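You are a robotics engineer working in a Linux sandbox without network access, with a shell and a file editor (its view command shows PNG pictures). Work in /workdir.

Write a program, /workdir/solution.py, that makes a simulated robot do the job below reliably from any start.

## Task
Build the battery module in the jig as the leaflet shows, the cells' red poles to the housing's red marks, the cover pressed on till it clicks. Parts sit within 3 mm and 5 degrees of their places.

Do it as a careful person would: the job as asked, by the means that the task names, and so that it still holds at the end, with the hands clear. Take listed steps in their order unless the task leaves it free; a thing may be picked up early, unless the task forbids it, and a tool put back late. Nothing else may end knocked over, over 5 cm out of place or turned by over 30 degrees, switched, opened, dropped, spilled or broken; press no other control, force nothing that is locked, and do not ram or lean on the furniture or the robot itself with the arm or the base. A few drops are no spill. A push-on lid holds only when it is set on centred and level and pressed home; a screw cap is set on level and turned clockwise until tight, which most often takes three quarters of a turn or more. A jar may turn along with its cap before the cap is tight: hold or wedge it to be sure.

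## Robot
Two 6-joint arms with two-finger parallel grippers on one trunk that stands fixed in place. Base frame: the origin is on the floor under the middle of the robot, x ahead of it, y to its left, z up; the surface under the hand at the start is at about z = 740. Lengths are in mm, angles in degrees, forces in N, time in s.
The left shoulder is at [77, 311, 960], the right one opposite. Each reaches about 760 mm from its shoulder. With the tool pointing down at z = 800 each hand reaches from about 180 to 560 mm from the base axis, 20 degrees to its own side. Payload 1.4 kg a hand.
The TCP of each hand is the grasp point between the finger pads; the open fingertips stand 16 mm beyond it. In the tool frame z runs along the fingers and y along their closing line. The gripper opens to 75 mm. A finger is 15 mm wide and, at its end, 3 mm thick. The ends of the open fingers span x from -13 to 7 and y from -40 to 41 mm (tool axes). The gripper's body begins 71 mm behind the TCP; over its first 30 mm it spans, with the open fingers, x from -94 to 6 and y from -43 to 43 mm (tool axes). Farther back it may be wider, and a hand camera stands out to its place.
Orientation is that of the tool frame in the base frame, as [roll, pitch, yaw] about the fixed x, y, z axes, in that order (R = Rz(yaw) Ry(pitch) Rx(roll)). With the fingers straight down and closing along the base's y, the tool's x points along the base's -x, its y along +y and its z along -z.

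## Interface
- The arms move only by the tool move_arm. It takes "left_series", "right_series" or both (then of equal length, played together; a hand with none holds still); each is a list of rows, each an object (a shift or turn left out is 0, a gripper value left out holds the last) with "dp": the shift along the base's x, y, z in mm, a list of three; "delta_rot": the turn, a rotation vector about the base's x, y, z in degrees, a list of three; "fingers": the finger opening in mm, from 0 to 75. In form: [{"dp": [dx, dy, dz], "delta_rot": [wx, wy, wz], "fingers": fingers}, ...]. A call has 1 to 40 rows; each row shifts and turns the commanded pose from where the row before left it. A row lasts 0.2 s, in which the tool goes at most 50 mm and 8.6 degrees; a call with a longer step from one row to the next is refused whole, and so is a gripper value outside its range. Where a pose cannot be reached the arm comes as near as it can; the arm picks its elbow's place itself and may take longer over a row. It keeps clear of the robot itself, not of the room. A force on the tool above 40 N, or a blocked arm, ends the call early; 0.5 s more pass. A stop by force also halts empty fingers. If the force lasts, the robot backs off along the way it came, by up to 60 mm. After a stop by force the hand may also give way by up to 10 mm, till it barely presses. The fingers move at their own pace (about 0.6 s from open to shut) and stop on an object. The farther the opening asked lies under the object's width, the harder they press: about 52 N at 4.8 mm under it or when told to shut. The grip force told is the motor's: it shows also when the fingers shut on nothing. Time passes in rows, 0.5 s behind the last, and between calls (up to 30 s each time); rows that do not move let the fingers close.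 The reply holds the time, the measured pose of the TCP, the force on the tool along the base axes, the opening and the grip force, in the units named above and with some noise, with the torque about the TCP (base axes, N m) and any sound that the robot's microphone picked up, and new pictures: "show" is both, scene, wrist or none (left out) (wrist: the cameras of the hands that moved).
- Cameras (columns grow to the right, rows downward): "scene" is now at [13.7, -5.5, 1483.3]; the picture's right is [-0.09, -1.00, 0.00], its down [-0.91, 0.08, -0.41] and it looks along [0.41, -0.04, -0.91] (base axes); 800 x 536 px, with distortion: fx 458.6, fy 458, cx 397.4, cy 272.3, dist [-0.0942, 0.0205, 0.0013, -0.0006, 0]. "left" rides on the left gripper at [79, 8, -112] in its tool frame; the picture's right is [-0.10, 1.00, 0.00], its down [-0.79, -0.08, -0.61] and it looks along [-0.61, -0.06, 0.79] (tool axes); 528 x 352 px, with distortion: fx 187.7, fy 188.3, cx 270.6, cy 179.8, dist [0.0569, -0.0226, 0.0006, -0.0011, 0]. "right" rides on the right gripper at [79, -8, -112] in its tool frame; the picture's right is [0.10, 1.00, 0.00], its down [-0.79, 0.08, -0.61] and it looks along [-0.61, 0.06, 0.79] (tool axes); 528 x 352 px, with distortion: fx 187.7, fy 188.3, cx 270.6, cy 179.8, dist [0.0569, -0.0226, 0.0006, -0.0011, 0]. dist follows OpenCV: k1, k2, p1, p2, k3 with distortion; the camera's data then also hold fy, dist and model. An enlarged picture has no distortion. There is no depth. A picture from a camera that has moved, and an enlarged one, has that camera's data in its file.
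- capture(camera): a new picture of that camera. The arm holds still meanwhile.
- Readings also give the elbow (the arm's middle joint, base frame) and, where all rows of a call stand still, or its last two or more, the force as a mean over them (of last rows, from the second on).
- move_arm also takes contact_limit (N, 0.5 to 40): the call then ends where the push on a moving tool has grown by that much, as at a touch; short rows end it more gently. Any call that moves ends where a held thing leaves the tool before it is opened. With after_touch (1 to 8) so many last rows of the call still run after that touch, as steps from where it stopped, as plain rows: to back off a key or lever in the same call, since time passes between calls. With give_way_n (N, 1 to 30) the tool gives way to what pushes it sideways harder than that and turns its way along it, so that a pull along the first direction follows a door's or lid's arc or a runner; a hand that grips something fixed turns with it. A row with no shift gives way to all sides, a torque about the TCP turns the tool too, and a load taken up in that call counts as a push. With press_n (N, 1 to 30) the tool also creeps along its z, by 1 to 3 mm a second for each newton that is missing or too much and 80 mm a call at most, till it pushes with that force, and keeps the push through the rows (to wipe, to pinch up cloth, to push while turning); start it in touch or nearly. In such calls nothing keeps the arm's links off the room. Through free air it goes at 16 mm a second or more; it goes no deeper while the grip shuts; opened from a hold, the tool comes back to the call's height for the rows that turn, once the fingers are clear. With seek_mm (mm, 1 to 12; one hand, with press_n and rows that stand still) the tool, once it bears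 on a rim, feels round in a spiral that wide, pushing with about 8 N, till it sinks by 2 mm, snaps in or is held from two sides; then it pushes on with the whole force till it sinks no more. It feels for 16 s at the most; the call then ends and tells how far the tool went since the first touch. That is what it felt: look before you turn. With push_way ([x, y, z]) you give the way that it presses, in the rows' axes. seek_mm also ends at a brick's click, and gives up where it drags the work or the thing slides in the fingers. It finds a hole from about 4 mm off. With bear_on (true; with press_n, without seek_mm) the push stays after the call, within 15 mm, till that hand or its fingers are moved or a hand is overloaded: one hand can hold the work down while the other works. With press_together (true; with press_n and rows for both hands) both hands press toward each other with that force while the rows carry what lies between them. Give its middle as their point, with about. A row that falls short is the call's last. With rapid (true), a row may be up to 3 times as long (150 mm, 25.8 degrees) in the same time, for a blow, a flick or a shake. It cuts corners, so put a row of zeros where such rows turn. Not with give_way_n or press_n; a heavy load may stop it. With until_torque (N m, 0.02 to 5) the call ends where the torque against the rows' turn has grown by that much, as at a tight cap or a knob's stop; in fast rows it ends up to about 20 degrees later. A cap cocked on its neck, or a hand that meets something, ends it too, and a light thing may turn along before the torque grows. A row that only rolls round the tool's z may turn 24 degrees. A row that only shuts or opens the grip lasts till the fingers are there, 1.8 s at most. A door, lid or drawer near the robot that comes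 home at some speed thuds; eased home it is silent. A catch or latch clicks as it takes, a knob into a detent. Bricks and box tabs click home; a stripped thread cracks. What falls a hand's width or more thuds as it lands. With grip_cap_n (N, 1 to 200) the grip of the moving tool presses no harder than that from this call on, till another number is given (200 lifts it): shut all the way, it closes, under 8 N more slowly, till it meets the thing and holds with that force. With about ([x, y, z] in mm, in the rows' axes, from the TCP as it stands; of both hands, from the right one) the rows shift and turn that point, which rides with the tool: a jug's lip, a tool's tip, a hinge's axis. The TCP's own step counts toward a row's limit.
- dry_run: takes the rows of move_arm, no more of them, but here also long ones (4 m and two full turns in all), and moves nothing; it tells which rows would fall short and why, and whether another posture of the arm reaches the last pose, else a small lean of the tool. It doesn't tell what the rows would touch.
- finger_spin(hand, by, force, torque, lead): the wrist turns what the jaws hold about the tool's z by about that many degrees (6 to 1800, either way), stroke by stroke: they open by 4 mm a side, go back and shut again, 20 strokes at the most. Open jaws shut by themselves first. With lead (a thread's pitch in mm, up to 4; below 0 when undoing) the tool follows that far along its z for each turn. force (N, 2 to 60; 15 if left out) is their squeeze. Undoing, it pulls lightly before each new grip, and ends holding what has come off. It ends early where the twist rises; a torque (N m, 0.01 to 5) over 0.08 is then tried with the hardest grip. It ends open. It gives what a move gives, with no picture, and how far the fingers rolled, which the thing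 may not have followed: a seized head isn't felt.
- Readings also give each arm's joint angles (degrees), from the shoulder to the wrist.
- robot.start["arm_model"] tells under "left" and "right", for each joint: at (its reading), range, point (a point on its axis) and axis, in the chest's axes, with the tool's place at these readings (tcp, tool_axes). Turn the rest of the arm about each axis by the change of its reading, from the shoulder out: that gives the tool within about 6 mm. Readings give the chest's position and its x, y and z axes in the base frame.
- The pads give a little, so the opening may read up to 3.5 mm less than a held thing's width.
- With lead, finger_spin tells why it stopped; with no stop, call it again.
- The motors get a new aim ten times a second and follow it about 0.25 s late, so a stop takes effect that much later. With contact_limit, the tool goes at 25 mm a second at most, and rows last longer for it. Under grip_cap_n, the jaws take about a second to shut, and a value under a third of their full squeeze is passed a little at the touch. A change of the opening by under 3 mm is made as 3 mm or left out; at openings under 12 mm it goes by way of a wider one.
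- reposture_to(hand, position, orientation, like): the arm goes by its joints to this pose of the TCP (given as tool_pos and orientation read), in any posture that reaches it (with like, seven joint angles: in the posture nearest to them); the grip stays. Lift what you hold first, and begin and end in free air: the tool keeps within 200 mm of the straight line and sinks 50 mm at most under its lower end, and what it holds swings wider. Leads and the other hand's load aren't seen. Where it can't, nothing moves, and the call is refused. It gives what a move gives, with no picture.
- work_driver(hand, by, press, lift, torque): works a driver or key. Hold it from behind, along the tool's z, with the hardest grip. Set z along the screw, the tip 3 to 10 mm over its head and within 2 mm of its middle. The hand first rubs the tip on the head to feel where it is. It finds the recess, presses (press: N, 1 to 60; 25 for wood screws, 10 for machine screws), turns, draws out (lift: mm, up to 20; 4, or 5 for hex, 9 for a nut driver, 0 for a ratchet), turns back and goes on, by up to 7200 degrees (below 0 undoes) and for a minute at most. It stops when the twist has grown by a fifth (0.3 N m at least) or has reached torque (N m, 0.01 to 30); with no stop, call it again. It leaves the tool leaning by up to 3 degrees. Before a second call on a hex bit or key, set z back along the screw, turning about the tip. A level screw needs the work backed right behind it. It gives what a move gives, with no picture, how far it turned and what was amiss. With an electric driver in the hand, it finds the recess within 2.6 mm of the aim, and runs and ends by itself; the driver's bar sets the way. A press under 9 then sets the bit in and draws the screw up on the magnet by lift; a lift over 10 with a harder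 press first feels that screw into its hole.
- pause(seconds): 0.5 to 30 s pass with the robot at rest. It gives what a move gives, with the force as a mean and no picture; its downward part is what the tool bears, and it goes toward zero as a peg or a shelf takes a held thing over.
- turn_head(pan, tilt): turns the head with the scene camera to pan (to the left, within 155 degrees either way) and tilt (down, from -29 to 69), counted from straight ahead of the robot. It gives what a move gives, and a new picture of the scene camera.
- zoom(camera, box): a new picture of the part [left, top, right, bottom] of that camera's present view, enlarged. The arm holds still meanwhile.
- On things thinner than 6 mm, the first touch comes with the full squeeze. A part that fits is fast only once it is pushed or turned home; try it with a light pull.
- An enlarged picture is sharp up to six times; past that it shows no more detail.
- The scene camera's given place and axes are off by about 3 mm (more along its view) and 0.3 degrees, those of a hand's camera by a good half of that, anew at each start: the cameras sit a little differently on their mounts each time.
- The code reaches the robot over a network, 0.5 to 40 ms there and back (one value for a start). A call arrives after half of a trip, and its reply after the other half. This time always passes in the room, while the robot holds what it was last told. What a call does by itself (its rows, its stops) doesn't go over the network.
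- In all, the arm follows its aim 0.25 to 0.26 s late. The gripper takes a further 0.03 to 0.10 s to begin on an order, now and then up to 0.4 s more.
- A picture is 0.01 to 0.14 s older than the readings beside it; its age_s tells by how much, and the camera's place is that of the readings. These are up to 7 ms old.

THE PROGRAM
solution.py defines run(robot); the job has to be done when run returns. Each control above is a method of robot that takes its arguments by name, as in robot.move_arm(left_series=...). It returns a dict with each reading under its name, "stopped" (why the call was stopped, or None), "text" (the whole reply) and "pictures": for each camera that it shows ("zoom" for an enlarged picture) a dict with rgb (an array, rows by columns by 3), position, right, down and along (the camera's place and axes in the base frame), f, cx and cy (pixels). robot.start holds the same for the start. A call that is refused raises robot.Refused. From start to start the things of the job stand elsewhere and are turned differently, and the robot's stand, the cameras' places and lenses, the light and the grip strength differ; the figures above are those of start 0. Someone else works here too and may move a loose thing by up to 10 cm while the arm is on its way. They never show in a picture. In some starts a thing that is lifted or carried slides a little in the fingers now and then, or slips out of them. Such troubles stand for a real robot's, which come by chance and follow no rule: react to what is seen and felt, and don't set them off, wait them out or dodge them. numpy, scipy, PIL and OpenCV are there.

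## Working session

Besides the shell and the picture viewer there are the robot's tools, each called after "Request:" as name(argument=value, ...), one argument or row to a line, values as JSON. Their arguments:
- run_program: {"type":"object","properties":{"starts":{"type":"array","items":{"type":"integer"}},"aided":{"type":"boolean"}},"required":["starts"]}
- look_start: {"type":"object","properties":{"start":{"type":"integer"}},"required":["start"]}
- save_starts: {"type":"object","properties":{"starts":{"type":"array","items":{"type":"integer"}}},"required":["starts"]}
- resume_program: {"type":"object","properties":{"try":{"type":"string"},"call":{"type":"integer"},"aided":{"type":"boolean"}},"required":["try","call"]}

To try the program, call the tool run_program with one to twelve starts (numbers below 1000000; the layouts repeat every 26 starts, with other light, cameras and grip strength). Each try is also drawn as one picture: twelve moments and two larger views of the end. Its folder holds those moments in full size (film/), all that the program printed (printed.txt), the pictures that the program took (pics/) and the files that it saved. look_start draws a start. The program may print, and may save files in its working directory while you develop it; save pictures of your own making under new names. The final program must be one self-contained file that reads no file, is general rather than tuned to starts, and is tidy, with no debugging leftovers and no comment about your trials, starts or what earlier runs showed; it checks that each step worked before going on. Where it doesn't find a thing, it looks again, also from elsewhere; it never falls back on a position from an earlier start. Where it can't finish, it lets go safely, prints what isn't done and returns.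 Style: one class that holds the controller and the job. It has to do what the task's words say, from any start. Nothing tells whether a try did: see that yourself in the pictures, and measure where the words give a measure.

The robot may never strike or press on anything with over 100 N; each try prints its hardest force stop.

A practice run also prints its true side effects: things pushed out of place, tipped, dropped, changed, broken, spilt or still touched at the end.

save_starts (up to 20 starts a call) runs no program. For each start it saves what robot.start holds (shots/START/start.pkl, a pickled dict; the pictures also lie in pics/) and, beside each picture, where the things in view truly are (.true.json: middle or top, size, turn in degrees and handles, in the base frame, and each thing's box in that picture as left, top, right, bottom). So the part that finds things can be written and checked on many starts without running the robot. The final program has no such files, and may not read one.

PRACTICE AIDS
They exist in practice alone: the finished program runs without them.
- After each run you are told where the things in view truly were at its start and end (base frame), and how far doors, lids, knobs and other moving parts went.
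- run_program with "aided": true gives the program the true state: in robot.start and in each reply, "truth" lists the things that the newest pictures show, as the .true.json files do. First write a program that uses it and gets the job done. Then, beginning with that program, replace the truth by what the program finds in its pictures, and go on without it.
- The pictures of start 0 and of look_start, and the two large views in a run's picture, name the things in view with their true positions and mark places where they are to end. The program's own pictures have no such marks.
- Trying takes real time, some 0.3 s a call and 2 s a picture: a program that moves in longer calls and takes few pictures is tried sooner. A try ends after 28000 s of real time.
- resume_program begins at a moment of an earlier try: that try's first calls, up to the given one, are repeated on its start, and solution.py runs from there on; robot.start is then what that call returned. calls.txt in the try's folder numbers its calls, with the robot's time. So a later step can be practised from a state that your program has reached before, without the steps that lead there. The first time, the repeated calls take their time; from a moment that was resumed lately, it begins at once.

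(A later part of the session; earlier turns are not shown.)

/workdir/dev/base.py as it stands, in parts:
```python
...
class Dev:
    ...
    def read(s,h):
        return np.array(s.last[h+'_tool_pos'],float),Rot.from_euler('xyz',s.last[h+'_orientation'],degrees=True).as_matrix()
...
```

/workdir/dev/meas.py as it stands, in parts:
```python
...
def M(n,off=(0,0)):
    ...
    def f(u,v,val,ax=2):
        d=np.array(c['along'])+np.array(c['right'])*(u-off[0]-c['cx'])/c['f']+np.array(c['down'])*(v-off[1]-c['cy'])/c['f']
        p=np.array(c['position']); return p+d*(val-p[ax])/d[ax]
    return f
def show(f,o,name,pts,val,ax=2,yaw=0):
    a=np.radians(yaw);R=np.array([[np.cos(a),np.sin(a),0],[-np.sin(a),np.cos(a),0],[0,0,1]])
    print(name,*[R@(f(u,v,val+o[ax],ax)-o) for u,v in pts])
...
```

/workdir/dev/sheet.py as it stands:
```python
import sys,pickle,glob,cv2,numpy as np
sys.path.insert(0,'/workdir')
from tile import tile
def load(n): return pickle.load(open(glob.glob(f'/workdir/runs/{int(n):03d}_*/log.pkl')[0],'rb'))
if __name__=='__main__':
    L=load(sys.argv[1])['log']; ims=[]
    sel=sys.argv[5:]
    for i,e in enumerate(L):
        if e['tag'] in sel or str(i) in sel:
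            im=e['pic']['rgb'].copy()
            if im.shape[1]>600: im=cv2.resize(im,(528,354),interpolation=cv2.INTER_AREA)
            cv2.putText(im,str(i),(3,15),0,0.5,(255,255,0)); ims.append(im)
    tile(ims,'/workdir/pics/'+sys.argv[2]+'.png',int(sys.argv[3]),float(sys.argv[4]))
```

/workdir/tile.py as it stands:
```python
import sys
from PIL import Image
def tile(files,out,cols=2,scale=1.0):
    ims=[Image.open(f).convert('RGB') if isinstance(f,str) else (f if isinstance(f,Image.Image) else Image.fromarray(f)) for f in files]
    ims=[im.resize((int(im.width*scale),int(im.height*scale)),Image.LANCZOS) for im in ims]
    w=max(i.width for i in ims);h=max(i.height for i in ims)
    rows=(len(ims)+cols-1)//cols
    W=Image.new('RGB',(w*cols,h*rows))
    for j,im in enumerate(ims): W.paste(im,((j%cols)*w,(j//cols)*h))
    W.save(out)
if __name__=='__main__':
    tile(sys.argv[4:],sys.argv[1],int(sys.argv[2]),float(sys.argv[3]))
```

```bash
cd /workdir; mkdir -p src; cat > src/a_geom.py <<'EOF'
"""Builds the four-cell battery module in its jig.

The arms' readings are too coarse for these fits, so every grasp and every insertion is steered by
pictures: solid models of the parts are fitted to the edges that the cameras show.
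Lengths are in mm and angles in degrees; a pose is a 4 x 4 matrix.
"""
from itertools import product
from types import SimpleNamespace as Record

import cv2
import numpy as np
from scipy.spatial import ConvexHull
from scipy.spatial.transform import Rotation

BENCH_Z = 740.0
UP = np.array([0.0, 0.0, 1.0])


# ---------------------------------------------------------------------------------------- poses

def unit(v):
    return v / np.maximum(np.linalg.norm(v, axis=-1, keepdims=True), 1e-9)


def pose_of(shift=(0, 0, 0), turn=(0, 0, 0)):
    pose = np.eye(4)
    pose[:3, :3] = Rotation.from_rotvec(np.array(turn, float), degrees=True).as_matrix()
    pose[:3, 3] = shift
    return pose


def at(x=0.0, y=0.0, z=0.0, yaw=0.0):
    return pose_of((x, y, z), (0, 0, yaw))


def inverse(pose):
    return np.linalg.inv(pose)


def apply(pose, points):
    return np.asarray(points, float) @ pose[:3, :3].T + pose[:3, 3]


def turn_of(pose):
    return Rotation.from_matrix(pose[:3, :3]).as_rotvec(degrees=True)


def twist_of(pose):
    return np.r_[pose[:3, 3], turn_of(pose)]


def yaw_of(pose):
    return np.degrees(np.arctan2(-pose[0, 1], pose[1, 1]))


def tilt_of(pose):
    return np.degrees(np.arccos(np.clip(pose[2, 2], -1, 1)))


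def wrap(angle, period=360.0):
    return (angle + period / 2) % period - period / 2


def difference(goal, pose):
    """The shift and the turn, along the base's axes, that take pose to goal."""
    return np.r_[goal[:3, 3] - pose[:3, 3], turn_of(goal @ inverse(pose))]


def moved(pose, step):
    out = pose_of(turn=step[3:]) @ pose
    out[:3, 3] = pose[:3, 3] + step[:3]
    return out


def tool_pose(position, yaw=0.0, tilt=0.0):
    """Fingers down, tilted about their closing line so that they point away from the hand's camera."""
    return at(*position, yaw) @ pose_of(turn=(0, 180 - tilt, 0))


# --------------------------------------------------------------------------------- solid models

def solid(points, colour, holes=()):
    """A convex solid, with upright round holes (x, y, radius). Without a colour it only hides things."""
    points = np.array(points, float)
    hull = ConvexHull(points)
    normals = hull.equations[:, :3]
    edges, sides = [], []
    for i, (corners, others) in enumerate(zip(hull.simplices, hull.neighbors)):
        for k, j in enumerate(others):
            if i < j and normals[i] @ normals[j] < 0.9999:
                edges.append(np.delete(corners, k))
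                sides.append((normals[i], normals[j]))
    top, bottom = points[:, 2].max(), points[:, 2].min()
    for (x, y, radius), (z, sign) in product(holes, ((top, 1), (bottom, -1))):
        rim = ring(x, y, radius, z)
        for k, corner in enumerate(rim):
            edges.append((len(points) + k, len(points) + (k + 1) % len(rim)))
            sides.append((sign * UP, unit((x, y, z) - corner)))
        points = np.vstack([points, rim])
    return Record(points=points, edges=np.array(edges), sides=np.array(sides), holes=holes,
                  planes=np.unique(hull.equations.round(5), axis=0),
                  colour=np.array(colour if colour else [np.nan] * 3, float))


def ring(x, y, radius, z, corners=20):
    angle = np.arange(corners) * 2 * np.pi / corners
    return np.c_[x + radius * np.cos(angle), y + radius * np.sin(angle), np.full(corners, z)]


def post(x, y, profile, colour):
    """An upright round solid; the profile lists (radius, z)."""
    return solid(np.vstack([ring(x, y, radius, z) for radius, z in profile]), colour)


def block(xs, ys, zs, colour, bevel=0.0, holes=()):
    """A box between the given limits; a single number stands for minus and plus that much."""
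    limits = np.array([sorted(v) if np.ndim(v) else (-v, v) for v in (xs, ys, zs)], float)
    corners = np.array(list(product(*limits)))
    if bevel:
        inward = np.sign(limits.mean(1) - corners) * bevel
        corners = np.vstack([corners + inward * (1 - axis) for axis in np.eye(3)])
    return solid(corners, colour, holes)


def around(middle, half):
    return middle - half, middle + half


def model_of(solids):
    first = np.cumsum([0] + [len(s.points) for s in solids])
    return Record(solids=solids, first=first[:-1], points=np.vstack([s.points for s in solids]),
                  edges=np.vstack([s.edges + n for s, n in zip(solids, first)]),
                  sides=np.vstack([s.sides for s in solids]))


def body_of(name, model=None, pose=None, parent=None):
    """A model, or a bare frame, whose pose is counted from its parent's."""
    return Record(name=name, model=model, pose=np.eye(4) if pose is None else pose, parent=parent)


def world(body):
    return body.pose if body.parent is None else world(body.parent) @ body.pose


def rides_on(body, carrier):
    return body is not None and (body is carrier or rides_on(body.parent, carrier))


EOF
cat > src/c_vision.py <<'EOF'
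# ------------------------------------------------------------------ fitting models to pictures

def view_of(picture, camera):
    """An enlarged (undistorted) picture together with the body that stands for its camera."""
    rgb = picture["rgb"].astype(np.float32)
    return Record(rgb=cv2.GaussianBlur(rgb, (0, 0), 0.8), camera=camera, f=picture["f"],
                  centre=np.array([picture["cx"], picture["cy"]]) - 0.5, size=np.array(rgb.shape[1::-1]))


def camera_pose(picture):
    pose = np.eye(4)
    axes = np.array([picture["right"], picture["down"], picture["along"]], float).T
    pose[:3, :3] = Rotation.from_matrix(axes).as_matrix()
    pose[:3, 3] = picture["position"]
    return pose


def to_camera(view, body):
    return inverse(world(view.camera)) @ world(body)


def project(view, points):
    return view.f * points[..., :2] / np.maximum(points[..., 2:], 1.0) + view.centre


def rays_through(view, pixels):
    return np.c_[(pixels - view.centre) / view.f, np.ones(len(pixels))]


def hit_solid(part, origin, rays):
    """Where rays enter a solid (inf where they miss it), and the surface's normal there."""
    slope = rays @ part.planes[:, :3].T + 1e-12
    crossing = -(part.planes[:, :3] @ origin + part.planes[:, 3]) / slope
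    entries = np.where(slope < 0, crossing, -np.inf)
    enter, leave = entries.max(1), np.where(slope > 0, crossing, np.inf).min(1)
    normal = part.planes[entries.argmax(1), :3]
    for x, y, radius in part.holes:
        start, flat = origin[:2] - (x, y), rays[:, :2]
        a, b = (flat ** 2).sum(1) + 1e-12, flat @ start
        root = np.sqrt(np.maximum(b * b - a * (start @ start - radius ** 2), 0))
        inside = np.abs(enter * a + b) < root
        enter = np.where(inside, (root - b) / a, enter)
        normal[inside] = (1, 0, 0)
    return np.where((enter < leave) & (enter > 0), enter, np.inf), normal


def render(view, scene, pixels):
    """The depth and the colour that the models give at these pixels; nan where it isn't known."""
    rays = rays_through(view, pixels)
    camera = world(view.camera)
    depth = np.full(len(rays), np.inf)
    on_mat = unit(rays) @ camera[2, :3] < -0.2
    colour = np.where(on_mat[:, None], MAT, np.nan)
    u, v = pixels.T.copy()
    for body in scene:
        pose = to_camera(view, body)
        corners = project(view, apply(pose, body.model.points))
        low = np.minimum.reduceat(corners, body.model.first)
        high = np.maximum.reduceat(corners, body.model.first)
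        origin, upward = inverse(pose)[:3, 3], world(body)[2, :3]
        for k in np.flatnonzero((high > 0).all(1) & (low < view.size).all(1)):
            near = np.flatnonzero((u > low[k, 0]) & (u < high[k, 0]) & (v > low[k, 1]) & (v < high[k, 1]))
            if len(near):
                part = body.model.solids[k]
                distance, normal = hit_solid(part, origin, rays[near] @ pose[:3, :3])
                front = distance < depth[near]
                depth[near[front]] = distance[front]
                colour[near[front]] = np.outer(np.maximum(0.68 + 0.32 * normal[front] @ upward, 0.55), part.colour)
    return depth, colour


def edge_points(view, body, spacing):
    """Points spaced along those edges of a body that are outlines or clear creases in this view."""
    model, pose = body.model, to_camera(view, body)
    ends = model.points[model.edges]
    facing = np.einsum("nij,nj->ni", model.sides, inverse(pose)[:3, 3] - ends[:, 0]) > 0
    sharp = (model.sides[:, 0] * model.sides[:, 1]).sum(1) < 0.85
    pixels = project(view, apply(pose, ends))
    shown = (pixels.max(1) > 0).all(1) & (pixels.min(1) < view.size).all(1)
    chosen = np.flatnonzero(shown & ((facing.sum(1) == 1) | (facing.all(1) & sharp)))
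    length = np.minimum(np.linalg.norm(pixels[chosen, 1] - pixels[chosen, 0], axis=1), 1500)
    reach = np.r_[0, np.cumsum(np.minimum(length, np.sqrt(60 * length)))]
    marks = np.arange(spacing / 2, reach[-1], spacing)
    index = np.searchsorted(reach, marks) - 1
    share = 0.06 + 0.88 * (marks - reach[index]) / (reach[index + 1] - reach[index])
    edge = chosen[index]
    along = ends[edge, 1] - ends[edge, 0]
    return ends[edge, 0] + share[:, None] * along, unit(along), edge


def sample_edges(view, bodies, scene, spacing=5.0):
    """The edge points of these bodies that ought to show, each with the colour step expected across it."""
    found = [edge_points(view, body, spacing) for body in bodies]
    local, along, edge = (np.concatenate(column) for column in zip(*found))
    owner = np.repeat(np.arange(len(bodies)), [len(f[0]) for f in found])
    points = place_samples(view, bodies, owner, local)
    pixel = project(view, points)
    tangent = unit(project(view, place_samples(view, bodies, owner, local + 0.1 * along)) - pixel)
    normal = tangent[:, ::-1] * (1, -1)
    keep = np.flatnonzero((pixel > 4).all(1) & (pixel < view.size - 5).all(1) & (points[:, 2] > 20))
    probes = pixel[keep, None] + np.array([-2.0, -0.1, 0.1, 2.0])[:, None] * normal[keep, None]
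    depth, colour = render(view, scene, probes.reshape(-1, 2))
    depth, colour = depth.reshape(-1, 4), colour.reshape(-1, 4, 3)
    own, wide = colour[:, 2] - colour[:, 1], colour[:, 3] - colour[:, 0]
    contrast = np.linalg.norm(wide, axis=1)
    good = ((depth[:, 1:3].min(1) > points[keep, 2] - 0.8) & (contrast > 14)
            & (np.linalg.norm(own - wide, axis=1) < 0.45 * contrast))
    keep = keep[good]
    _, group, count = np.unique(owner[keep] * 100000 + edge[keep], return_inverse=True, return_counts=True)
    noise = np.hypot(0.35, 0.1 * view.f / points[keep, 2])
    return Record(view=view, bodies=bodies, owner=owner[keep], local=local[keep], edge=edge[keep], pixel=pixel[keep],
                  normal=normal[keep], step=wide[good], noise=noise,
                  weight=np.minimum(1, 4 / count[group]) * np.minimum(1, contrast[good] / 60))


def place_samples(view, bodies, owner, local):
    poses = np.array([to_camera(view, body) for body in bodies])[owner]
    return np.einsum("nij,nj->ni", poses[:, :3, :3], local) + poses[:, :3, 3]


def match_edges(samples, reach):
    """Looks across each edge point for the three likeliest colour steps; sets their offsets in pixels."""
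    samples.offsets = np.full((len(samples.pixel), 3), np.inf)
    if not len(samples.pixel):
        return
    steps = np.arange(-int(reach) - 2, int(reach) + 3)
    line = samples.pixel[:, None] + steps[:, None] * samples.normal[:, None]
    aside = samples.normal[:, None, ::-1] * (1, -1)
    profile = np.mean([cv2.remap(samples.view.rgb, (line + k * aside).astype(np.float32), None, cv2.INTER_LINEAR,
                                 borderMode=cv2.BORDER_REPLICATE) for k in (-1.2, 0, 1.2)], axis=0)
    slope = (profile[:, 2:] - profile[:, :-2]) / 2
    rise = np.einsum("nkc,nc->nk", slope, unit(samples.step))
    before, here, after = rise[:, :-2], rise[:, 1:-1], rise[:, 2:]
    least = np.maximum(1.5, 0.04 * np.linalg.norm(samples.step, axis=1))[:, None]
    peak = (here > before) & (here >= after) & (here > least) & (here > 0.7 * np.linalg.norm(slope[:, 1:-1], axis=2))
    strength = np.where(peak, here, 0)
    peak &= strength > 0.45 * strength.max(1, keepdims=True)
    offset = steps[2:-2] + 0.5 * (after - before) / np.maximum(2 * here - before - after, 1e-6)
    samples.offsets = np.take_along_axis(np.where(peak, offset, np.inf), np.argsort(-strength, axis=1)[:, :3], 1)


def best_shift(samples, reach, turns=(0,)):
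    """Slides and turns all edge points over the picture; gives the best score and where they then lie."""
    if len(samples.pixel) < 10:
        return 0.0, samples.pixel
    extent = np.ptp(samples.pixel, axis=0).max()
    scale = max(1.0, min(reach / 12, extent / 50))
    small = cv2.resize(samples.view.rgb, None, fx=1 / scale, fy=1 / scale, interpolation=cv2.INTER_AREA)
    small = cv2.GaussianBlur(small, (0, 0), 0.7)
    slope = np.concatenate([np.gradient(small, axis=1), np.gradient(small, axis=0)], axis=2)
    slope /= np.sqrt((slope ** 2).sum(2, keepdims=True) + 64)
    span = int(reach / scale) + 1
    margin = span + 30
    slope = np.pad(slope, ((margin, margin), (margin, margin), (0, 0)))
    some = slice(None, None, len(samples.pixel) // 300 + 1)
    weight = np.minimum(1, np.linalg.norm(samples.step[some], axis=1) / 60)
    middle, best = samples.pixel.mean(0), (0.0, samples.pixel)
    for turn in turns:
        spin = at(yaw=turn)[:2, :2].T
        pixel = (samples.pixel - middle) @ spin + middle
        wanted = (samples.normal[some] @ spin)[:, :, None] * unit(samples.step[some])[:, None]
        corner = np.round((pixel[some] + 0.5) / scale - 0.5).astype(int) + margin - span
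        corner = np.clip(corner, 0, np.array(slope.shape[1::-1]) - 2 * span - 1)
        score = np.zeros((2 * span + 1, 2 * span + 1), np.float32)
        for (u, v), want, share in zip(corner, wanted.reshape(-1, 6).astype(np.float32), weight / weight.sum()):
            score += share * np.maximum(slope[v:v + 2 * span + 1, u:u + 2 * span + 1] @ want, 0) ** 3
        if score.max() > best[0]:
            v, u = np.unravel_index(score.argmax(), score.shape)
            best = (float(score.max()), pixel + (np.array([u, v]) - span) * scale)
    return best


def misfit(samples):
    """Each edge point in the camera's frame, and how far off the nearest matched step lies, in pixels."""
    points = place_samples(samples.view, samples.bodies, samples.owner, samples.local)
    gaps = samples.offsets - ((project(samples.view, points) - samples.pixel) * samples.normal).sum(1)[:, None]
    return points, np.clip(gaps[np.arange(len(gaps)), np.abs(gaps).argmin(1)], -1e4, 1e4)


def sensitivity(samples, points, bodies):
    """How the edge points move across their edges when each body is shifted or turned in its own frame."""
    view = samples.view
    pull = np.c_[samples.normal, -(samples.normal * points[:, :2]).sum(1) / points[:, 2]] * view.f / points[:, 2:]
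    columns = []
    for body in bodies:
        sign = np.array([int(rides_on(b, body)) - int(rides_on(view.camera, body)) for b in samples.bodies])
        pose = to_camera(view, body)
        way = pull @ pose[:3, :3] * sign[samples.owner, None]
        columns += [way, np.radians(np.cross(apply(inverse(pose), points), way))]
    return np.hstack(columns)


def loose(body, shift, turn, mean=None):
    """Marks a body's pose as unknown: it lies about this far (mm, degrees; each 1 or 3 values) from mean."""
    spread = np.r_[np.broadcast_to(shift, 3), np.broadcast_to(turn, 3)]
    return Record(body=body, mean=body.pose.copy() if mean is None else mean, firmness=np.diag(spread ** -2.0))


def adjust(sample_sets, unknowns, slacks):
    """Robust Gauss-Newton steps on the unknown poses; a slack is the misfit in pixels still taken in."""
    for slack in slacks:
        matrix, vector = np.zeros((6 * len(unknowns),) * 2), np.zeros(6 * len(unknowns))
        for k, unknown in enumerate(unknowns):
            own = slice(6 * k, 6 * k + 6)
            matrix[own, own] = unknown.firmness
            vector[own] = unknown.firmness @ twist_of(inverse(unknown.body.pose) @ unknown.mean)
        for samples in sample_sets:
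            points, gap = misfit(samples)
            rows = sensitivity(samples, points, [u.body for u in unknowns])
            noise = np.hypot(samples.noise, slack / 3)
            weight = samples.weight * np.maximum(0, 1 - (gap / (3.5 * noise)) ** 2) ** 2 / noise ** 2
            matrix += rows.T @ (rows * weight[:, None])
            vector += rows.T @ (gap * weight)
        covariance = np.linalg.inv(matrix)
        for k, (unknown, step) in enumerate(zip(unknowns, (covariance @ vector).reshape(-1, 6))):
            unknown.body.pose = unknown.body.pose @ pose_of(step[:3], step[3:])
            unknown.covariance = covariance[6 * k:6 * k + 6, 6 * k:6 * k + 6]


def snap(view, bodies, scene, unknowns, reach, turns=(0,)):
    """Coarse fit: moves the unknown poses so that the bodies lie where they match the picture best."""
    samples = sample_edges(view, bodies, scene)
    score, pixel = best_shift(samples, reach, turns)
    samples.offsets = ((pixel - samples.pixel) * samples.normal).sum(1)[:, None]
    samples.weight = samples.weight * (reach / 3) ** 2
    adjust([samples], unknowns, [3 * reach] * 3)
    return score


def refine(views, bodies, scene, unknowns, reaches=(12, 6, 3)):
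    """Fine fit. Sets on each body how many of its edge points ought to show and the share that were found."""
    for reach in reaches:
        sample_sets = [sample_edges(view, bodies, scene) for view in views]
        for samples in sample_sets:
            match_edges(samples, reach)
        adjust(sample_sets, unknowns, reach * np.array([1.2, 0.8, 0.5, 0.35]))
    owner = np.concatenate([s.owner for s in sample_sets])
    clear = np.concatenate([np.linalg.norm(s.step, axis=1) > 45 for s in sample_sets])
    found = np.concatenate([np.abs(misfit(s)[1]) < 2.5 * s.noise for s in sample_sets])
    for k, body in enumerate(bodies):
        body.shown = int((clear & (owner == k)).sum())
        body.support = (found & clear & (owner == k)).sum() / max(body.shown, 1)
    return sample_sets


EOF
cat > dev/pmodels.py <<'EOF'
MAT=(58,130,92)
METAL,DARK,BLACK,RED,YELLOW,WHITE=(165,165,168),(58,60,64),(36,36,36),(185,38,38),(205,190,20),(205,205,195)
BLUE,GREY,ORANGE,COPPER,GREEN,GOLD,BEIGE,TRAY=(32,92,175),(172,176,180),(225,108,28),(130,62,28),(25,100,55),(180,145,65),(200,195,160),(82,86,90)
def screws(x,y,r,h):
    return [s for a,b in product((-x,x),(-y,y)) for s in (post(a,b,[(r,0),(r,h-.8),(r-.8,h)],(150,150,148)),post(a,b,[(1.7,h),(1.7,h+.1)],BLACK))]
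D={}
D['jig']=dict(x=57.5,y=87.5,b=1.2,l0=-54.2,l1=-43.4,ly=35,sx=50,sy=80,sh=2,bx0=33,bx1=40,by0=59,by1=66,bh=12,bb=1,bl=19,bm=45)
def jig(x,y,b,l0,l1,ly,sx,sy,sh,bx0,bx1,by0,by1,bh,bb,bl,bm):
    S=[block(x,y,(-8,0),METAL,b),block((l0,l1),ly,(0,.1),YELLOW)]+screws(sx,sy,3.5,sh)
    for i,j in product((-1,1),(-1,1)):
        S+=[block((i*bl,i*bx1),(j*by0,j*by1),(0,bh),DARK,bb),block((i*bx0,i*bx1),(j*bm,j*by0),(0,bh),DARK,bb)]
    return S
D['housing']=dict(x=32,xi=28,y=58,yi=52.5,wx=27.5,h=102,fh=45,cy=2.5,cz=5,cx=2,cfz=4,rh=17,rw=1.5,mz=31,mh=8.3,p=27,fl=4)
def housing(x,xi,y,yi,wx,h,fh,cy,cz,cx,cfz,rh,rw,mz,mh,p,fl):
    S=[block(xi,yi,(0,fl),(22,22,24))]
    for s in (-1,1):
        S.append(solid([(a,s*b,c) for a in (-wx,wx) for b,c in ((y,0),(y,h),(yi+cy,h),(yi,h-cz),(yi,0))],DARK))
        S.append(solid([(s*a,b,c) for b in (-y,y) for a,c in ((x,0),(x,fh),(xi+cx,fh),(xi,fh-cfz),(xi,0))],DARK))
    for k in (-1,0,1): S.append(block(xi,around(k*p,rw),(fl,rh),(36,36,38)))
    for k in range(4):
        c=(1.5-k)*p
        S.append(block((-x-.2,-x),around(c,5.2),around(mz,1.2),(270,270,270)))
        if k%2==0: S+=[block((-x-.1,-x),around(c,mh),around(mz,mh),(225,50,50)),block((-x-.2,-x),around(c,1.2),around(mz,5.2),(270,270,270))]
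    return S
D['cell']=dict(x=27,y=11,h=72,lx=26,ly=10,lh=.2,px=17,pw=5.8,ph=2,r=3.5,r2=2.3,c=2,top=85,vr=4.2)
def cell(x,y,h,lx,ly,lh,px,pw,ph,r,r2,c,top,vr):
    S=[block(x,y,(0,h),BLUE),block(lx,ly,(h-1,h+lh),METAL),post(0,0,[(vr,h),(vr,h+lh+.1)],(120,120,115))]
    for s,col in ((-1,RED),(1,BLACK)):
        S+=[block(around(s*px,pw),pw,(h,h+ph),col),post(s*px,0,[(r,h+ph),(r,top-c),(r2,top)],(190,190,192))]
    return S
D['separator']=dict(x=26.5,y=1.8,h=58)
def separator(x,y,h): return [block(x,y,(0,h),BEIGE)]
D['rack']=dict(x=39.5,y=70,b=1.2,sx=32,sy=62,sh=2,p=45,bx=21.5,b0=2.6,b1=8,bh=14,bb=1)
def rack(x,y,b,sx,sy,sh,p,bx,b0,b1,bh,bb):
    return [block(x,y,(-8,0),METAL,b)]+screws(sx,sy,3.5,sh)+[block(bx,(k*p+s*b0,k*p+s*b1),(0,bh),BLACK,bb) for k in (-1,0,1) for s in (-1,1)]
D['tray']=dict(x=51.5,y=115,b=1.2,sx=44,sy=107,sh=2,rx=24,ry=50,rw=6,rl=40,rh=7)
def tray(x,y,b,sx,sy,sh,rx,ry,rw,rl,rh):
    return [block(x,y,(-8,0),TRAY,b),block(around(rx,rw),around(ry,rl),(0,rh),(28,28,28))]+screws(sx,sy,3.5,sh)
D['frame']=dict(x=28,xi=25,y=51,t=3,h=12,h0=10.2,h1=23.8,hw=6.8,p=27,py=36,r=2,top=11,b=.5)
def frame(x,xi,y,t,h,h0,h1,hw,p,py,r,top,b):
    S=[block(h0,y,(0,t),WHITE)]
    E=[-y]+[(k-1.5)*p+s*hw for k in range(4) for s in (-1,1)]+[y]
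    S+=[block(h1,E[k:k+2],(0,t),WHITE) for k in range(0,10,2)]
    for s in (-1,1):
        S+=[block((s*h1,s*x),y,(0,t),WHITE),block((s*xi,s*x),y,(t-b,h),WHITE,b),post(0,s*py,[(r,t),(r,top-1.5),(r-1,top)],WHITE)]
    return S
D['board']=dict(x=7.8,y=42,t=1.6,py=36,r=2.8,cx=6,c0=4.5,c1=27.5,top=14,b=1,ix=4,iy=9,k0=-3.5,k1=-12.3,kx=4.5,kh=1.4,s0=-20.5,sp=3.6,sx=4)
def board(x,y,t,py,r,cx,c0,c1,top,b,ix,iy,k0,k1,kx,kh,s0,sp,sx):
    S=[block(x,y,(0,t),GREEN,holes=[(0,py,r),(0,-py,r)]),block(cx,(c0,c1),(t,top),(225,225,225),b),block(ix,around((c0+c1)/2,iy),(top,top+.1),BLACK),block(kx,(k0,k1),(t,t+kh),BLACK)]
    S+=[block(around(s*sx,1.4),around(s0-k*sp,.9),(t,t+.8),BLACK if k%2 else GOLD) for s in (-1,1) for k in (-1,0,1,2)]
    return S
D['bar']=dict(x=7,y=20.7,t=3,r=4.5,py=13.5,kx=6.5,ky=6,top=18,b=2,k0=3)
def bar(x,y,t,r,py,kx,ky,top,b,k0):
    return [block(x,y,(0,t),COPPER,holes=[(0,py,r),(0,-py,r)]),block(kx,ky,(k0,top),ORANGE,b)]
D['red']=D['black']=dict(r=7,r2=5.5,c=2,h=32.5,g=4,k=2)
def pillar(col,r,r2,c,h,g,k):
    return [post(0,0,[(r,0),(r,h-c),(r2,h)],col),post(0,0,[(g,h),(g,h+.3)],GOLD),post(0,0,[(k,h),(k,h+.4)],BLACK)]
def red(**k): return pillar(RED,**k)
def black(**k): return pillar(BLACK,**k)
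D['cover']=dict(x=32,xi=29,y=61.5,h=63,t=3,px=-17,py=40.5,r=8.5,R=12,kx=5,kw=10,kl=23,top=74,b=2,l0=-10,l1=50,lz0=10,lz1=52,ty=-35,tw=14,tz0=20,tz1=45,sp=3.3,sw=.7,sl=18)
def cover(x,xi,y,h,t,px,py,r,R,kx,kw,kl,top,b,l0,l1,lz0,lz1,ty,tw,tz0,tz1,sp,sw,sl):
    S=[block(x,y,(h-t,h),GREY,holes=[(px,py,r),(px,-py,r)]),block(around(kx,kw),kl,(h,top),GREY,b)]
    for s,col in ((1,RED),(-1,BLACK)):
        S+=[block((s*xi,s*x),y,(0,h-t),GREY),solid(np.vstack([ring(px,s*py,R,z) for z in (h,h+.1)]),col,[(px,s*py,r)])]
    S+=[block(around(kx+(k-1.5)*sp,sw),sl,(top,top+.1),BLACK) for k in range(4)]
    S+=[block((-x-.1,-x),(l0,l1),(lz0,lz1),(225,232,225)),solid([(a,b,c) for a in (-x-.2,-x) for b,c in ((ty-tw,tz0),(ty+tw,tz0),(ty,tz1))],BLACK)]
    return S
EOF
cat > dev/bundle.py <<'EOF'
import sys,pickle,json,os
sys.path.insert(0,'/workdir/dev'); sys.path.insert(0,'/workdir')
for f in ('src/a_geom.py','dev/pmodels.py','src/c_vision.py'): exec(open('/workdir/'+f).read())
from sheet import load
from tile import tile
np.set_printoptions(precision=2,suppress=True,linewidth=200)
def draw(s,scale=1):
    im=cv2.resize(np.clip(s.view.rgb,0,255).astype(np.uint8),None,fx=scale,fy=scale,interpolation=cv2.INTER_CUBIC)
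    p,g=misfit(s); px=(project(s.view,p)+.5)*scale-.5
    for (u,v),ok in zip(px,np.abs(g)<2.5*s.noise): cv2.circle(im,(int(u*16),int(v*16)),16,(0,255,255) if ok else (255,0,255),-1,cv2.LINE_AA,4)
    return im
if os.path.exists('/workdir/dev/params.json'):
    for k,v in json.load(open('/workdir/dev/params.json')).items(): D[k].update({a:b for a,b in v.items() if a in D[k]})
def mk(k,**o): return model_of(globals()[k](**{**D[k],**o}))
KIND={'prismatic cell':'cell','cell separator':'separator','pole frame':'frame','sense board':'board','bus bar':'bar','red terminal pillar':'red','black terminal pillar':'black','vented cover':'cover'}
def scene0():
    M={k:mk(k) for k in D}
    B=[body_of('jig',M['jig'],at(515,-50,748)),body_of('housing',M['housing'],at(515,-50,748)),body_of('rack',M['rack'],at(620,185,748)),body_of('tray',M['tray'],at(505,-295,748))]
    for t in json.load(open('/workdir/shots/0/pics/000_scene.true.json'))['things']:
        k=KIND[t['name']]; B.append(body_of(k,M[k],at(*t['centre'][:2],t['foot_top_z'][0],t['yaw']+90)))
    return B
EOF
cat > dev/t1.py <<'EOF'
from bundle import *
import time
L=load(6)['log']; B=scene0(); ims=[]; cams=[]
fing=model_of([solid([(x,s*(37.5+y),z) for z,x0,t in ((18,-6,5),(-71,-94,28),(-100,-94,28)) for x in (x0,9) for y in (-3,t)],None) for s in (-1,1)]+[block((-94,9),70,(-100,-66),None)])
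for i,e in enumerate(L[:41]):
    if i==0: continue
    t=time.time()
    C=camera_pose(e['pic'])
    if e['cam']=='scene': hand=body_of('h',None,C); sc=B
    else:
        r=e['read']; h=e['cam']; T=pose_of(r[h+'_tool_pos'],Rotation.from_euler('xyz',r[h+'_orientation'],degrees=True).as_rotvec(degrees=True)); hand=body_of('h',fing,T); sc=B+[hand]
    T=hand.pose.copy()
    cam=body_of('c',None,inverse(hand.pose)@C,hand); v=view_of(e['pic'],cam)
    U=[loose(hand,3,.3) if e['cam']=='scene' else loose(hand,8,3)]
    s=snap(v,B,sc,U,30 if e['cam']=='scene' else v.f*.15,(-4,-2,0,2,4))
    S=refine([v],B,sc,U,(25,16,10,6,3))[0]
    print(i,e['cam'],e['tag'],'%.2f'%s,len(S.pixel),'%.2f'%np.mean(np.abs(misfit(S)[1])<2.5*S.noise),difference(hand.pose,T),'%.1f'%(time.time()-t))
    ims.append(cv2.resize(draw(S),(528,354))); cams.append((i,hand.pose,cam.pose,T))
pickle.dump(cams,open('/workdir/dev/cams.pkl','wb'))
tile([ims[i-1] for i in (1,2,4,7,9,18,25,29,30,33,35,37)],'/workdir/pics/a.png',3,1.1)
EOF
python3 dev/t1.py
```

```text
1 scene housing 0.68 1169 0.53 [-1.06  1.67 -0.85  0.02  0.01 -0.1 ] 0.2
2 scene rack 0.64 873 0.47 [ 7.47 -3.28  6.43  0.15  0.64  0.27] 0.1
3 scene frame 0.78 767 0.79 [ 5.82 -0.19  7.81  0.03  0.67  0.1 ] 0.1
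4 scene cover 0.65 756 0.50 [17.3  -4.   -2.77 -0.41  0.89  0.32] 0.1
5 scene tray 0.61 1179 0.57 [ 3.34  0.21  3.21  0.1   0.35 -0.05] 0.1
6 scene tray 0.64 895 0.52 [ 2.86  7.11 -4.06 -0.39  0.12 -0.23] 0.1
7 scene cell 0.52 497 0.58 [-4.05 -1.72  2.44  0.15 -0.07  0.03] 0.1
8 scene cell 0.49 408 0.59 [ 0.43 -0.2   2.38  0.19  0.23 -0.24] 0.1
9 right bar 0.54 297 0.56 [-0.22  1.31  2.85 -1.14  0.38  2.42] 0.1
10 right board 0.41 581 0.69 [-1.68 -0.87  3.03  1.02 -1.25  2.09] 0.1
11 right pillar 0.54 209 0.80 [-1.72  0.08  0.45  0.57 -2.59  1.66] 0.1
12 right tray 0.41 702 0.67 [-1.42 -0.72  2.73  0.96 -1.34  2.13] 0.1
13 right bar 0.43 589 0.69 [-3.66 -0.39  4.51 -0.22 -1.18  2.17] 0.1
14 right board 0.36 582 0.70 [-2.89  0.01  4.22 -0.36 -1.28  2.14] 0.1
15 right pillar 0.34 252 0.57 [-2.85 -0.95  4.27 -0.19 -1.17  2.69] 0.1
16 right tray 0.43 528 0.72 [-3.02 -0.06  4.05 -0.4  -1.47  2.2 ] 0.1
17 right bar 0.59 283 0.58 [ 0.6  -3.97  2.9   2.22  0.26  1.3 ] 0.1
18 right board 0.44 576 0.63 [ 0.24 -2.18  1.3   1.52 -0.76  2.03] 0.1
19 right pillar 0.53 316 0.80 [-1.18 -1.72  1.17  0.87 -1.87  2.04] 0.1
20 right tray 0.45 831 0.56 [-1.02 -1.39  1.82  0.86 -1.52  1.99] 0.1
21 right bar 0.52 297 0.53 [ 3.   -0.57  1.04  1.36  0.04  0.73] 0.1
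22 right board 0.35 592 0.68 [ 1.43  1.17  0.26  1.81 -1.33  1.91] 0.1
23 right pillar 0.36 182 0.75 [ 0.78  1.06 -0.98  1.99 -1.84  1.99] 0.1
24 right tray 0.47 531 0.69 [ 1.01  0.91  0.24  1.8  -1.48  1.84] 0.1
25 right frame 0.52 503 0.82 [ 1.11 -2.1   3.39  1.21 -1.93  2.12] 0.1
26 right frame 0.56 412 0.82 [-2.27 -1.71  2.63  0.1  -0.72  2.71] 0.1
27 right frame 0.55 362 0.80 [-3.41 -1.7   2.36 -0.74 -0.65  2.44] 0.1
28 right cover 0.53 402 0.55 [-1.22 -2.66  7.38 -0.82 -0.28  2.39] 0.1
29 right cover 0.62 407 0.52 [-0.97 -3.33  5.88 -0.84 -0.08  2.63] 0.1
30 right cover 0.51 420 0.58 [-2.62 -0.03  3.15  0.59  0.44  2.6 ] 0.1
31 right housing 0.54 429 0.79 [ 0.92  0.14  0.58  1.66 -2.03  1.54] 0.1
32 right housing 0.61 542 0.59 [-0.23  2.36 -0.39  1.65 -1.51  2.1 ] 0.1
33 right housing 0.49 913 0.57 [-1.12 -0.18 -0.19  1.12 -0.56  2.01] 0.1
34 right housing 0.55 643 0.62 [-2.94  1.92 -1.67  1.02 -0.57  2.13] 0.1
35 right housing 0.53 388 0.65 [-0.65 -0.21  2.65  0.38 -2.53  2.19] 0.1
36 left cell 0.38 427 0.55 [ 1.8  -1.19  1.04 -2.87  0.25  2.74] 0.1
37 left cell 0.26 402 0.54 [-3.63 -0.51  0.3  -1.76  0.94  2.98] 0.1
38 left rack 0.68 582 0.55 [ 1.49  0.81  3.63 -4.1   0.3   0.76] 0.1
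39 left housing 0.43 592 0.68 [-3.35  1.63  3.14 -2.09  1.74  1.69] 0.1
40 left housing 0.48 760 0.52 [-5.52 -1.03 -3.29 -1.71  1.19  2.87] 0.1
```

View /workdir/pics/a.png

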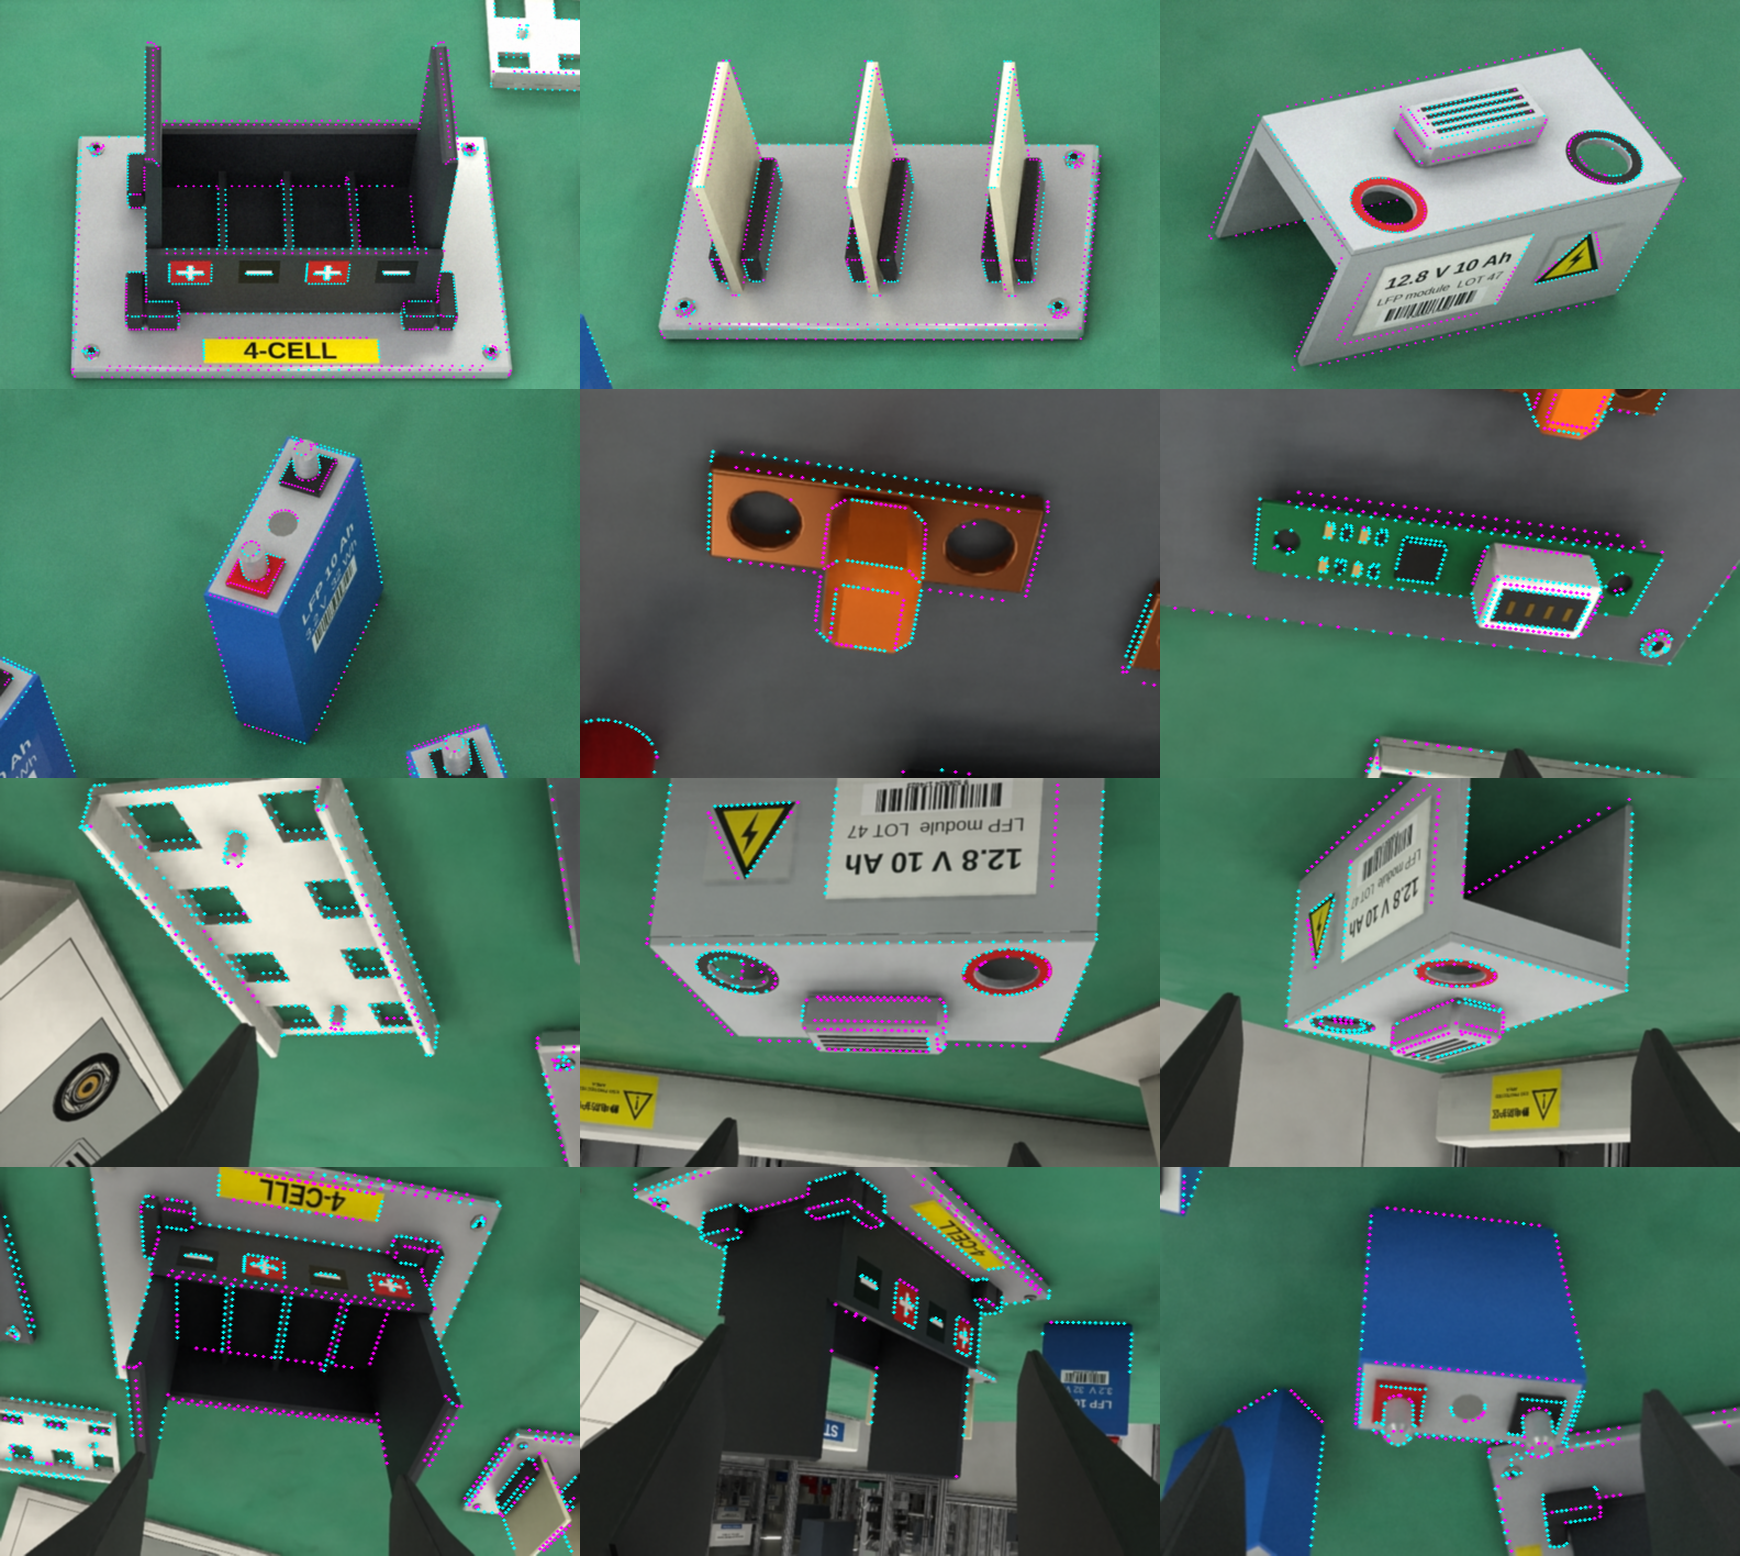

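```bash
cd /workdir; sed -i 's/rim = ring(x, y, radius, z)/rim = ring(x, y, radius, z, 40)/' src/a_geom.py; sed -i 's/normal\[inside\] = (1, 0, 0)/normal[inside] = -UP/; s/\[-2.0, -0.1, 0.1, 2.0\]/[-2.0, -0.2, 0.2, 2.0]/' src/c_vision.py
cat >> dev/bundle.py <<'EOF'
def bundle(V,U,kinds,reaches,allB,prior=1.0,fixed=()):
    """V: list of (view,bodies,scene)"""
    P=[(k,n) for k in kinds for n in D[k] if (k,n) not in fixed]; P0=np.array([D[k][n] for k,n in P])
    for reach in reaches:
        SS=[sample_edges(v,b,sc,4.) for v,b,sc in V]
        for s in SS: match_edges(s,reach)
        dV={(k,n):(mk(k,**{n:D[k][n]+.01}).points-mk(k).points)/.01 for k,n in P}
        rowsP=[]
        for s in SS:
            J=np.zeros((len(s.pixel),len(P))); pts,_=misfit(s)
            pull=np.c_[s.normal,-(s.normal*pts[:,:2]).sum(1)/pts[:,2]]*s.view.f/pts[:,2:]
            for o,b in enumerate(s.bodies):
                m=s.owner==o
                if not m.any(): continue
                e=b.model.edges[s.edge[m]]; A,Bp=b.model.points[e[:,0]],b.model.points[e[:,1]]
                t=(np.linalg.norm(s.local[m]-A,axis=1)/np.linalg.norm(Bp-A,axis=1))[:,None]
                way=pull[m]@to_camera(s.view,b)[:3,:3]
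                for j,(k,n) in enumerate(P):
                    if D[k] is D.get(b.name): J[m,j]=((dV[k,n][e[:,0]]*(1-t)+dV[k,n][e[:,1]]*t)*way).sum(1)
            rowsP.append(J)
        n6=6*len(U); dp=np.zeros(len(P)); cur=np.array([D[k][n] for k,n in P])
        for slack in reach*np.array([1.2,.8,.6,.5]):
            H=np.zeros((n6+len(P),)*2); g=np.zeros(len(H))
            for k,u in enumerate(U):
                H[6*k:6*k+6,6*k:6*k+6]=u.firmness; g[6*k:6*k+6]=u.firmness@twist_of(inverse(u.body.pose)@u.mean)
            H[n6:,n6:]=np.eye(len(P))/prior**2; g[n6:]=(P0-cur-dp)/prior**2
            for s,J in zip(SS,rowsP):
                if not len(J): continue
                pts,gap=misfit(s); R=np.hstack([sensitivity(s,pts,[u.body for u in U]),J])
                noise=np.hypot(s.noise,slack/3); w=s.weight*np.maximum(0,1-(gap/(3.5*noise))**2)**2/noise**2
                H+=R.T@(R*w[:,None]); g+=R.T@(gap*w)
            C=np.linalg.inv(H); x=C@g
            for k,u in enumerate(U): u.body.pose=u.body.pose@pose_of(x[6*k:6*k+3],x[6*k+3:6*k+6])
            dp+=x[n6:]
            for s,J in zip(SS,rowsP): s.offsets=s.offsets-(J@x[n6:])[:,None]
        for (k,n),v in zip(P,cur+dp): D[k][n]=float(v)
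        print(reach,np.mean(np.concatenate([np.abs(misfit(s)[1])<2.5*s.noise for s in SS])))
        M={k:mk(k) for k in D}
        for b in allB:
            if b.name in M: b.model=M[b.name]
    sd=dict(zip(P,np.sqrt(np.diag(C)[n6:])))
    for k in kinds: print(k,' '.join('%s=%.2f%s'%(n,v,'' if sd.get((k,n),0)<.15 else '?') for n,v in D[k].items()))
    json.dump(D,open('/workdir/dev/params.json','w'))
def redraw(v,b,sc,scale=1):
    s=sample_edges(v,b,sc); match_edges(s,3); return draw(s,scale)
EOF
cat > dev/t2.py <<'EOF'
from bundle import *
L=load(6)['log']; B=scene0()
fing=model_of([solid([(x,s*(37.5+y),z) for z,x0,t in ((18,-6,5),(-71,-94,28),(-100,-94,28)) for x in (x0,9) for y in (-3,t)],None) for s in (-1,1)]+[block((-94,9),70,(-100,-66),None)])
U=[]; V=[]; hands={}
for b in B: U.append(loose(b,(.3,.3,.02 if b.name!='board' else .3),(3 if b.name=='separator' else .01,.01,.3)) if b.name not in ('rack',) else loose(b,(1,1,.02),.02))
for i,hp,cp,T in pickle.load(open('/workdir/dev/cams.pkl','rb')):
    e=L[i]; key=(e['cam'],e['read']['clock'])
    if key not in hands:
        sc=e['cam']=='scene'
        hands[key]=body_of('h',None if sc else fing,T if sc else hp); U.append(loose(hands[key],3,.3,T) if sc else loose(hands[key],8,3,T)); hands[key].T=T; hands[key].cp=cp; hands[key].e=e
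    h=hands[key]
    if h.model is None: h.pose=[c for c in pickle.load(open('/workdir/dev/cams.pkl','rb'))][0][1]
    elif e['tag']=='tray': h.pose=hp
    V.append((view_of(e['pic'],body_of('c',None,h.cp,h)),B,B+([h] if h.model else [])))
bundle(V,U,[k for k in D if k not in('black','finger')],(14,10,8,6,5,4,3,3),B,prior=2)
for b in B: print(b.name,twist_of(b.pose),end='; ')
print()
for k,h in hands.items(): print(k,difference(h.pose,h.T),h.e['read'].get(k[0]+'_joint angles'))
tile([cv2.resize(redraw(*V[i-1]),(528,354)) for i in (1,2,4,7,9,18,25,29,30,33,35,37)],'/workdir/pics/a.png',3,1.1)
EOF
time python3 dev/t2.py
```

```text
Traceback (most recent call last):
  File "/workdir/dev/t2.py", line 15, in <module>
    bundle(V,U,[k for k in D if k not in('black','finger')],(14,10,8,6,5,4,3,3),B,prior=2)
    ~~~~~~^^^^^^^^^^^^^^^^^^^^^^^^^^^^^^^^^^^^^^^^^^^^^^^^^^^^^^^^^^^^^^^^^^^^^^^^^^^^^^^^
  File "/workdir/dev/bundle.py", line 28, in bundle
    dV={(k,n):(mk(k,**{n:D[k][n]+.01}).points-mk(k).points)/.01 for k,n in P}
               ~~^^^^^^^^^^^^^^^^^^^^^
TypeError: mk() got multiple values for argument 'k'

real	0m2.699s
user	0m3.075s
sys	0m0.200s
```

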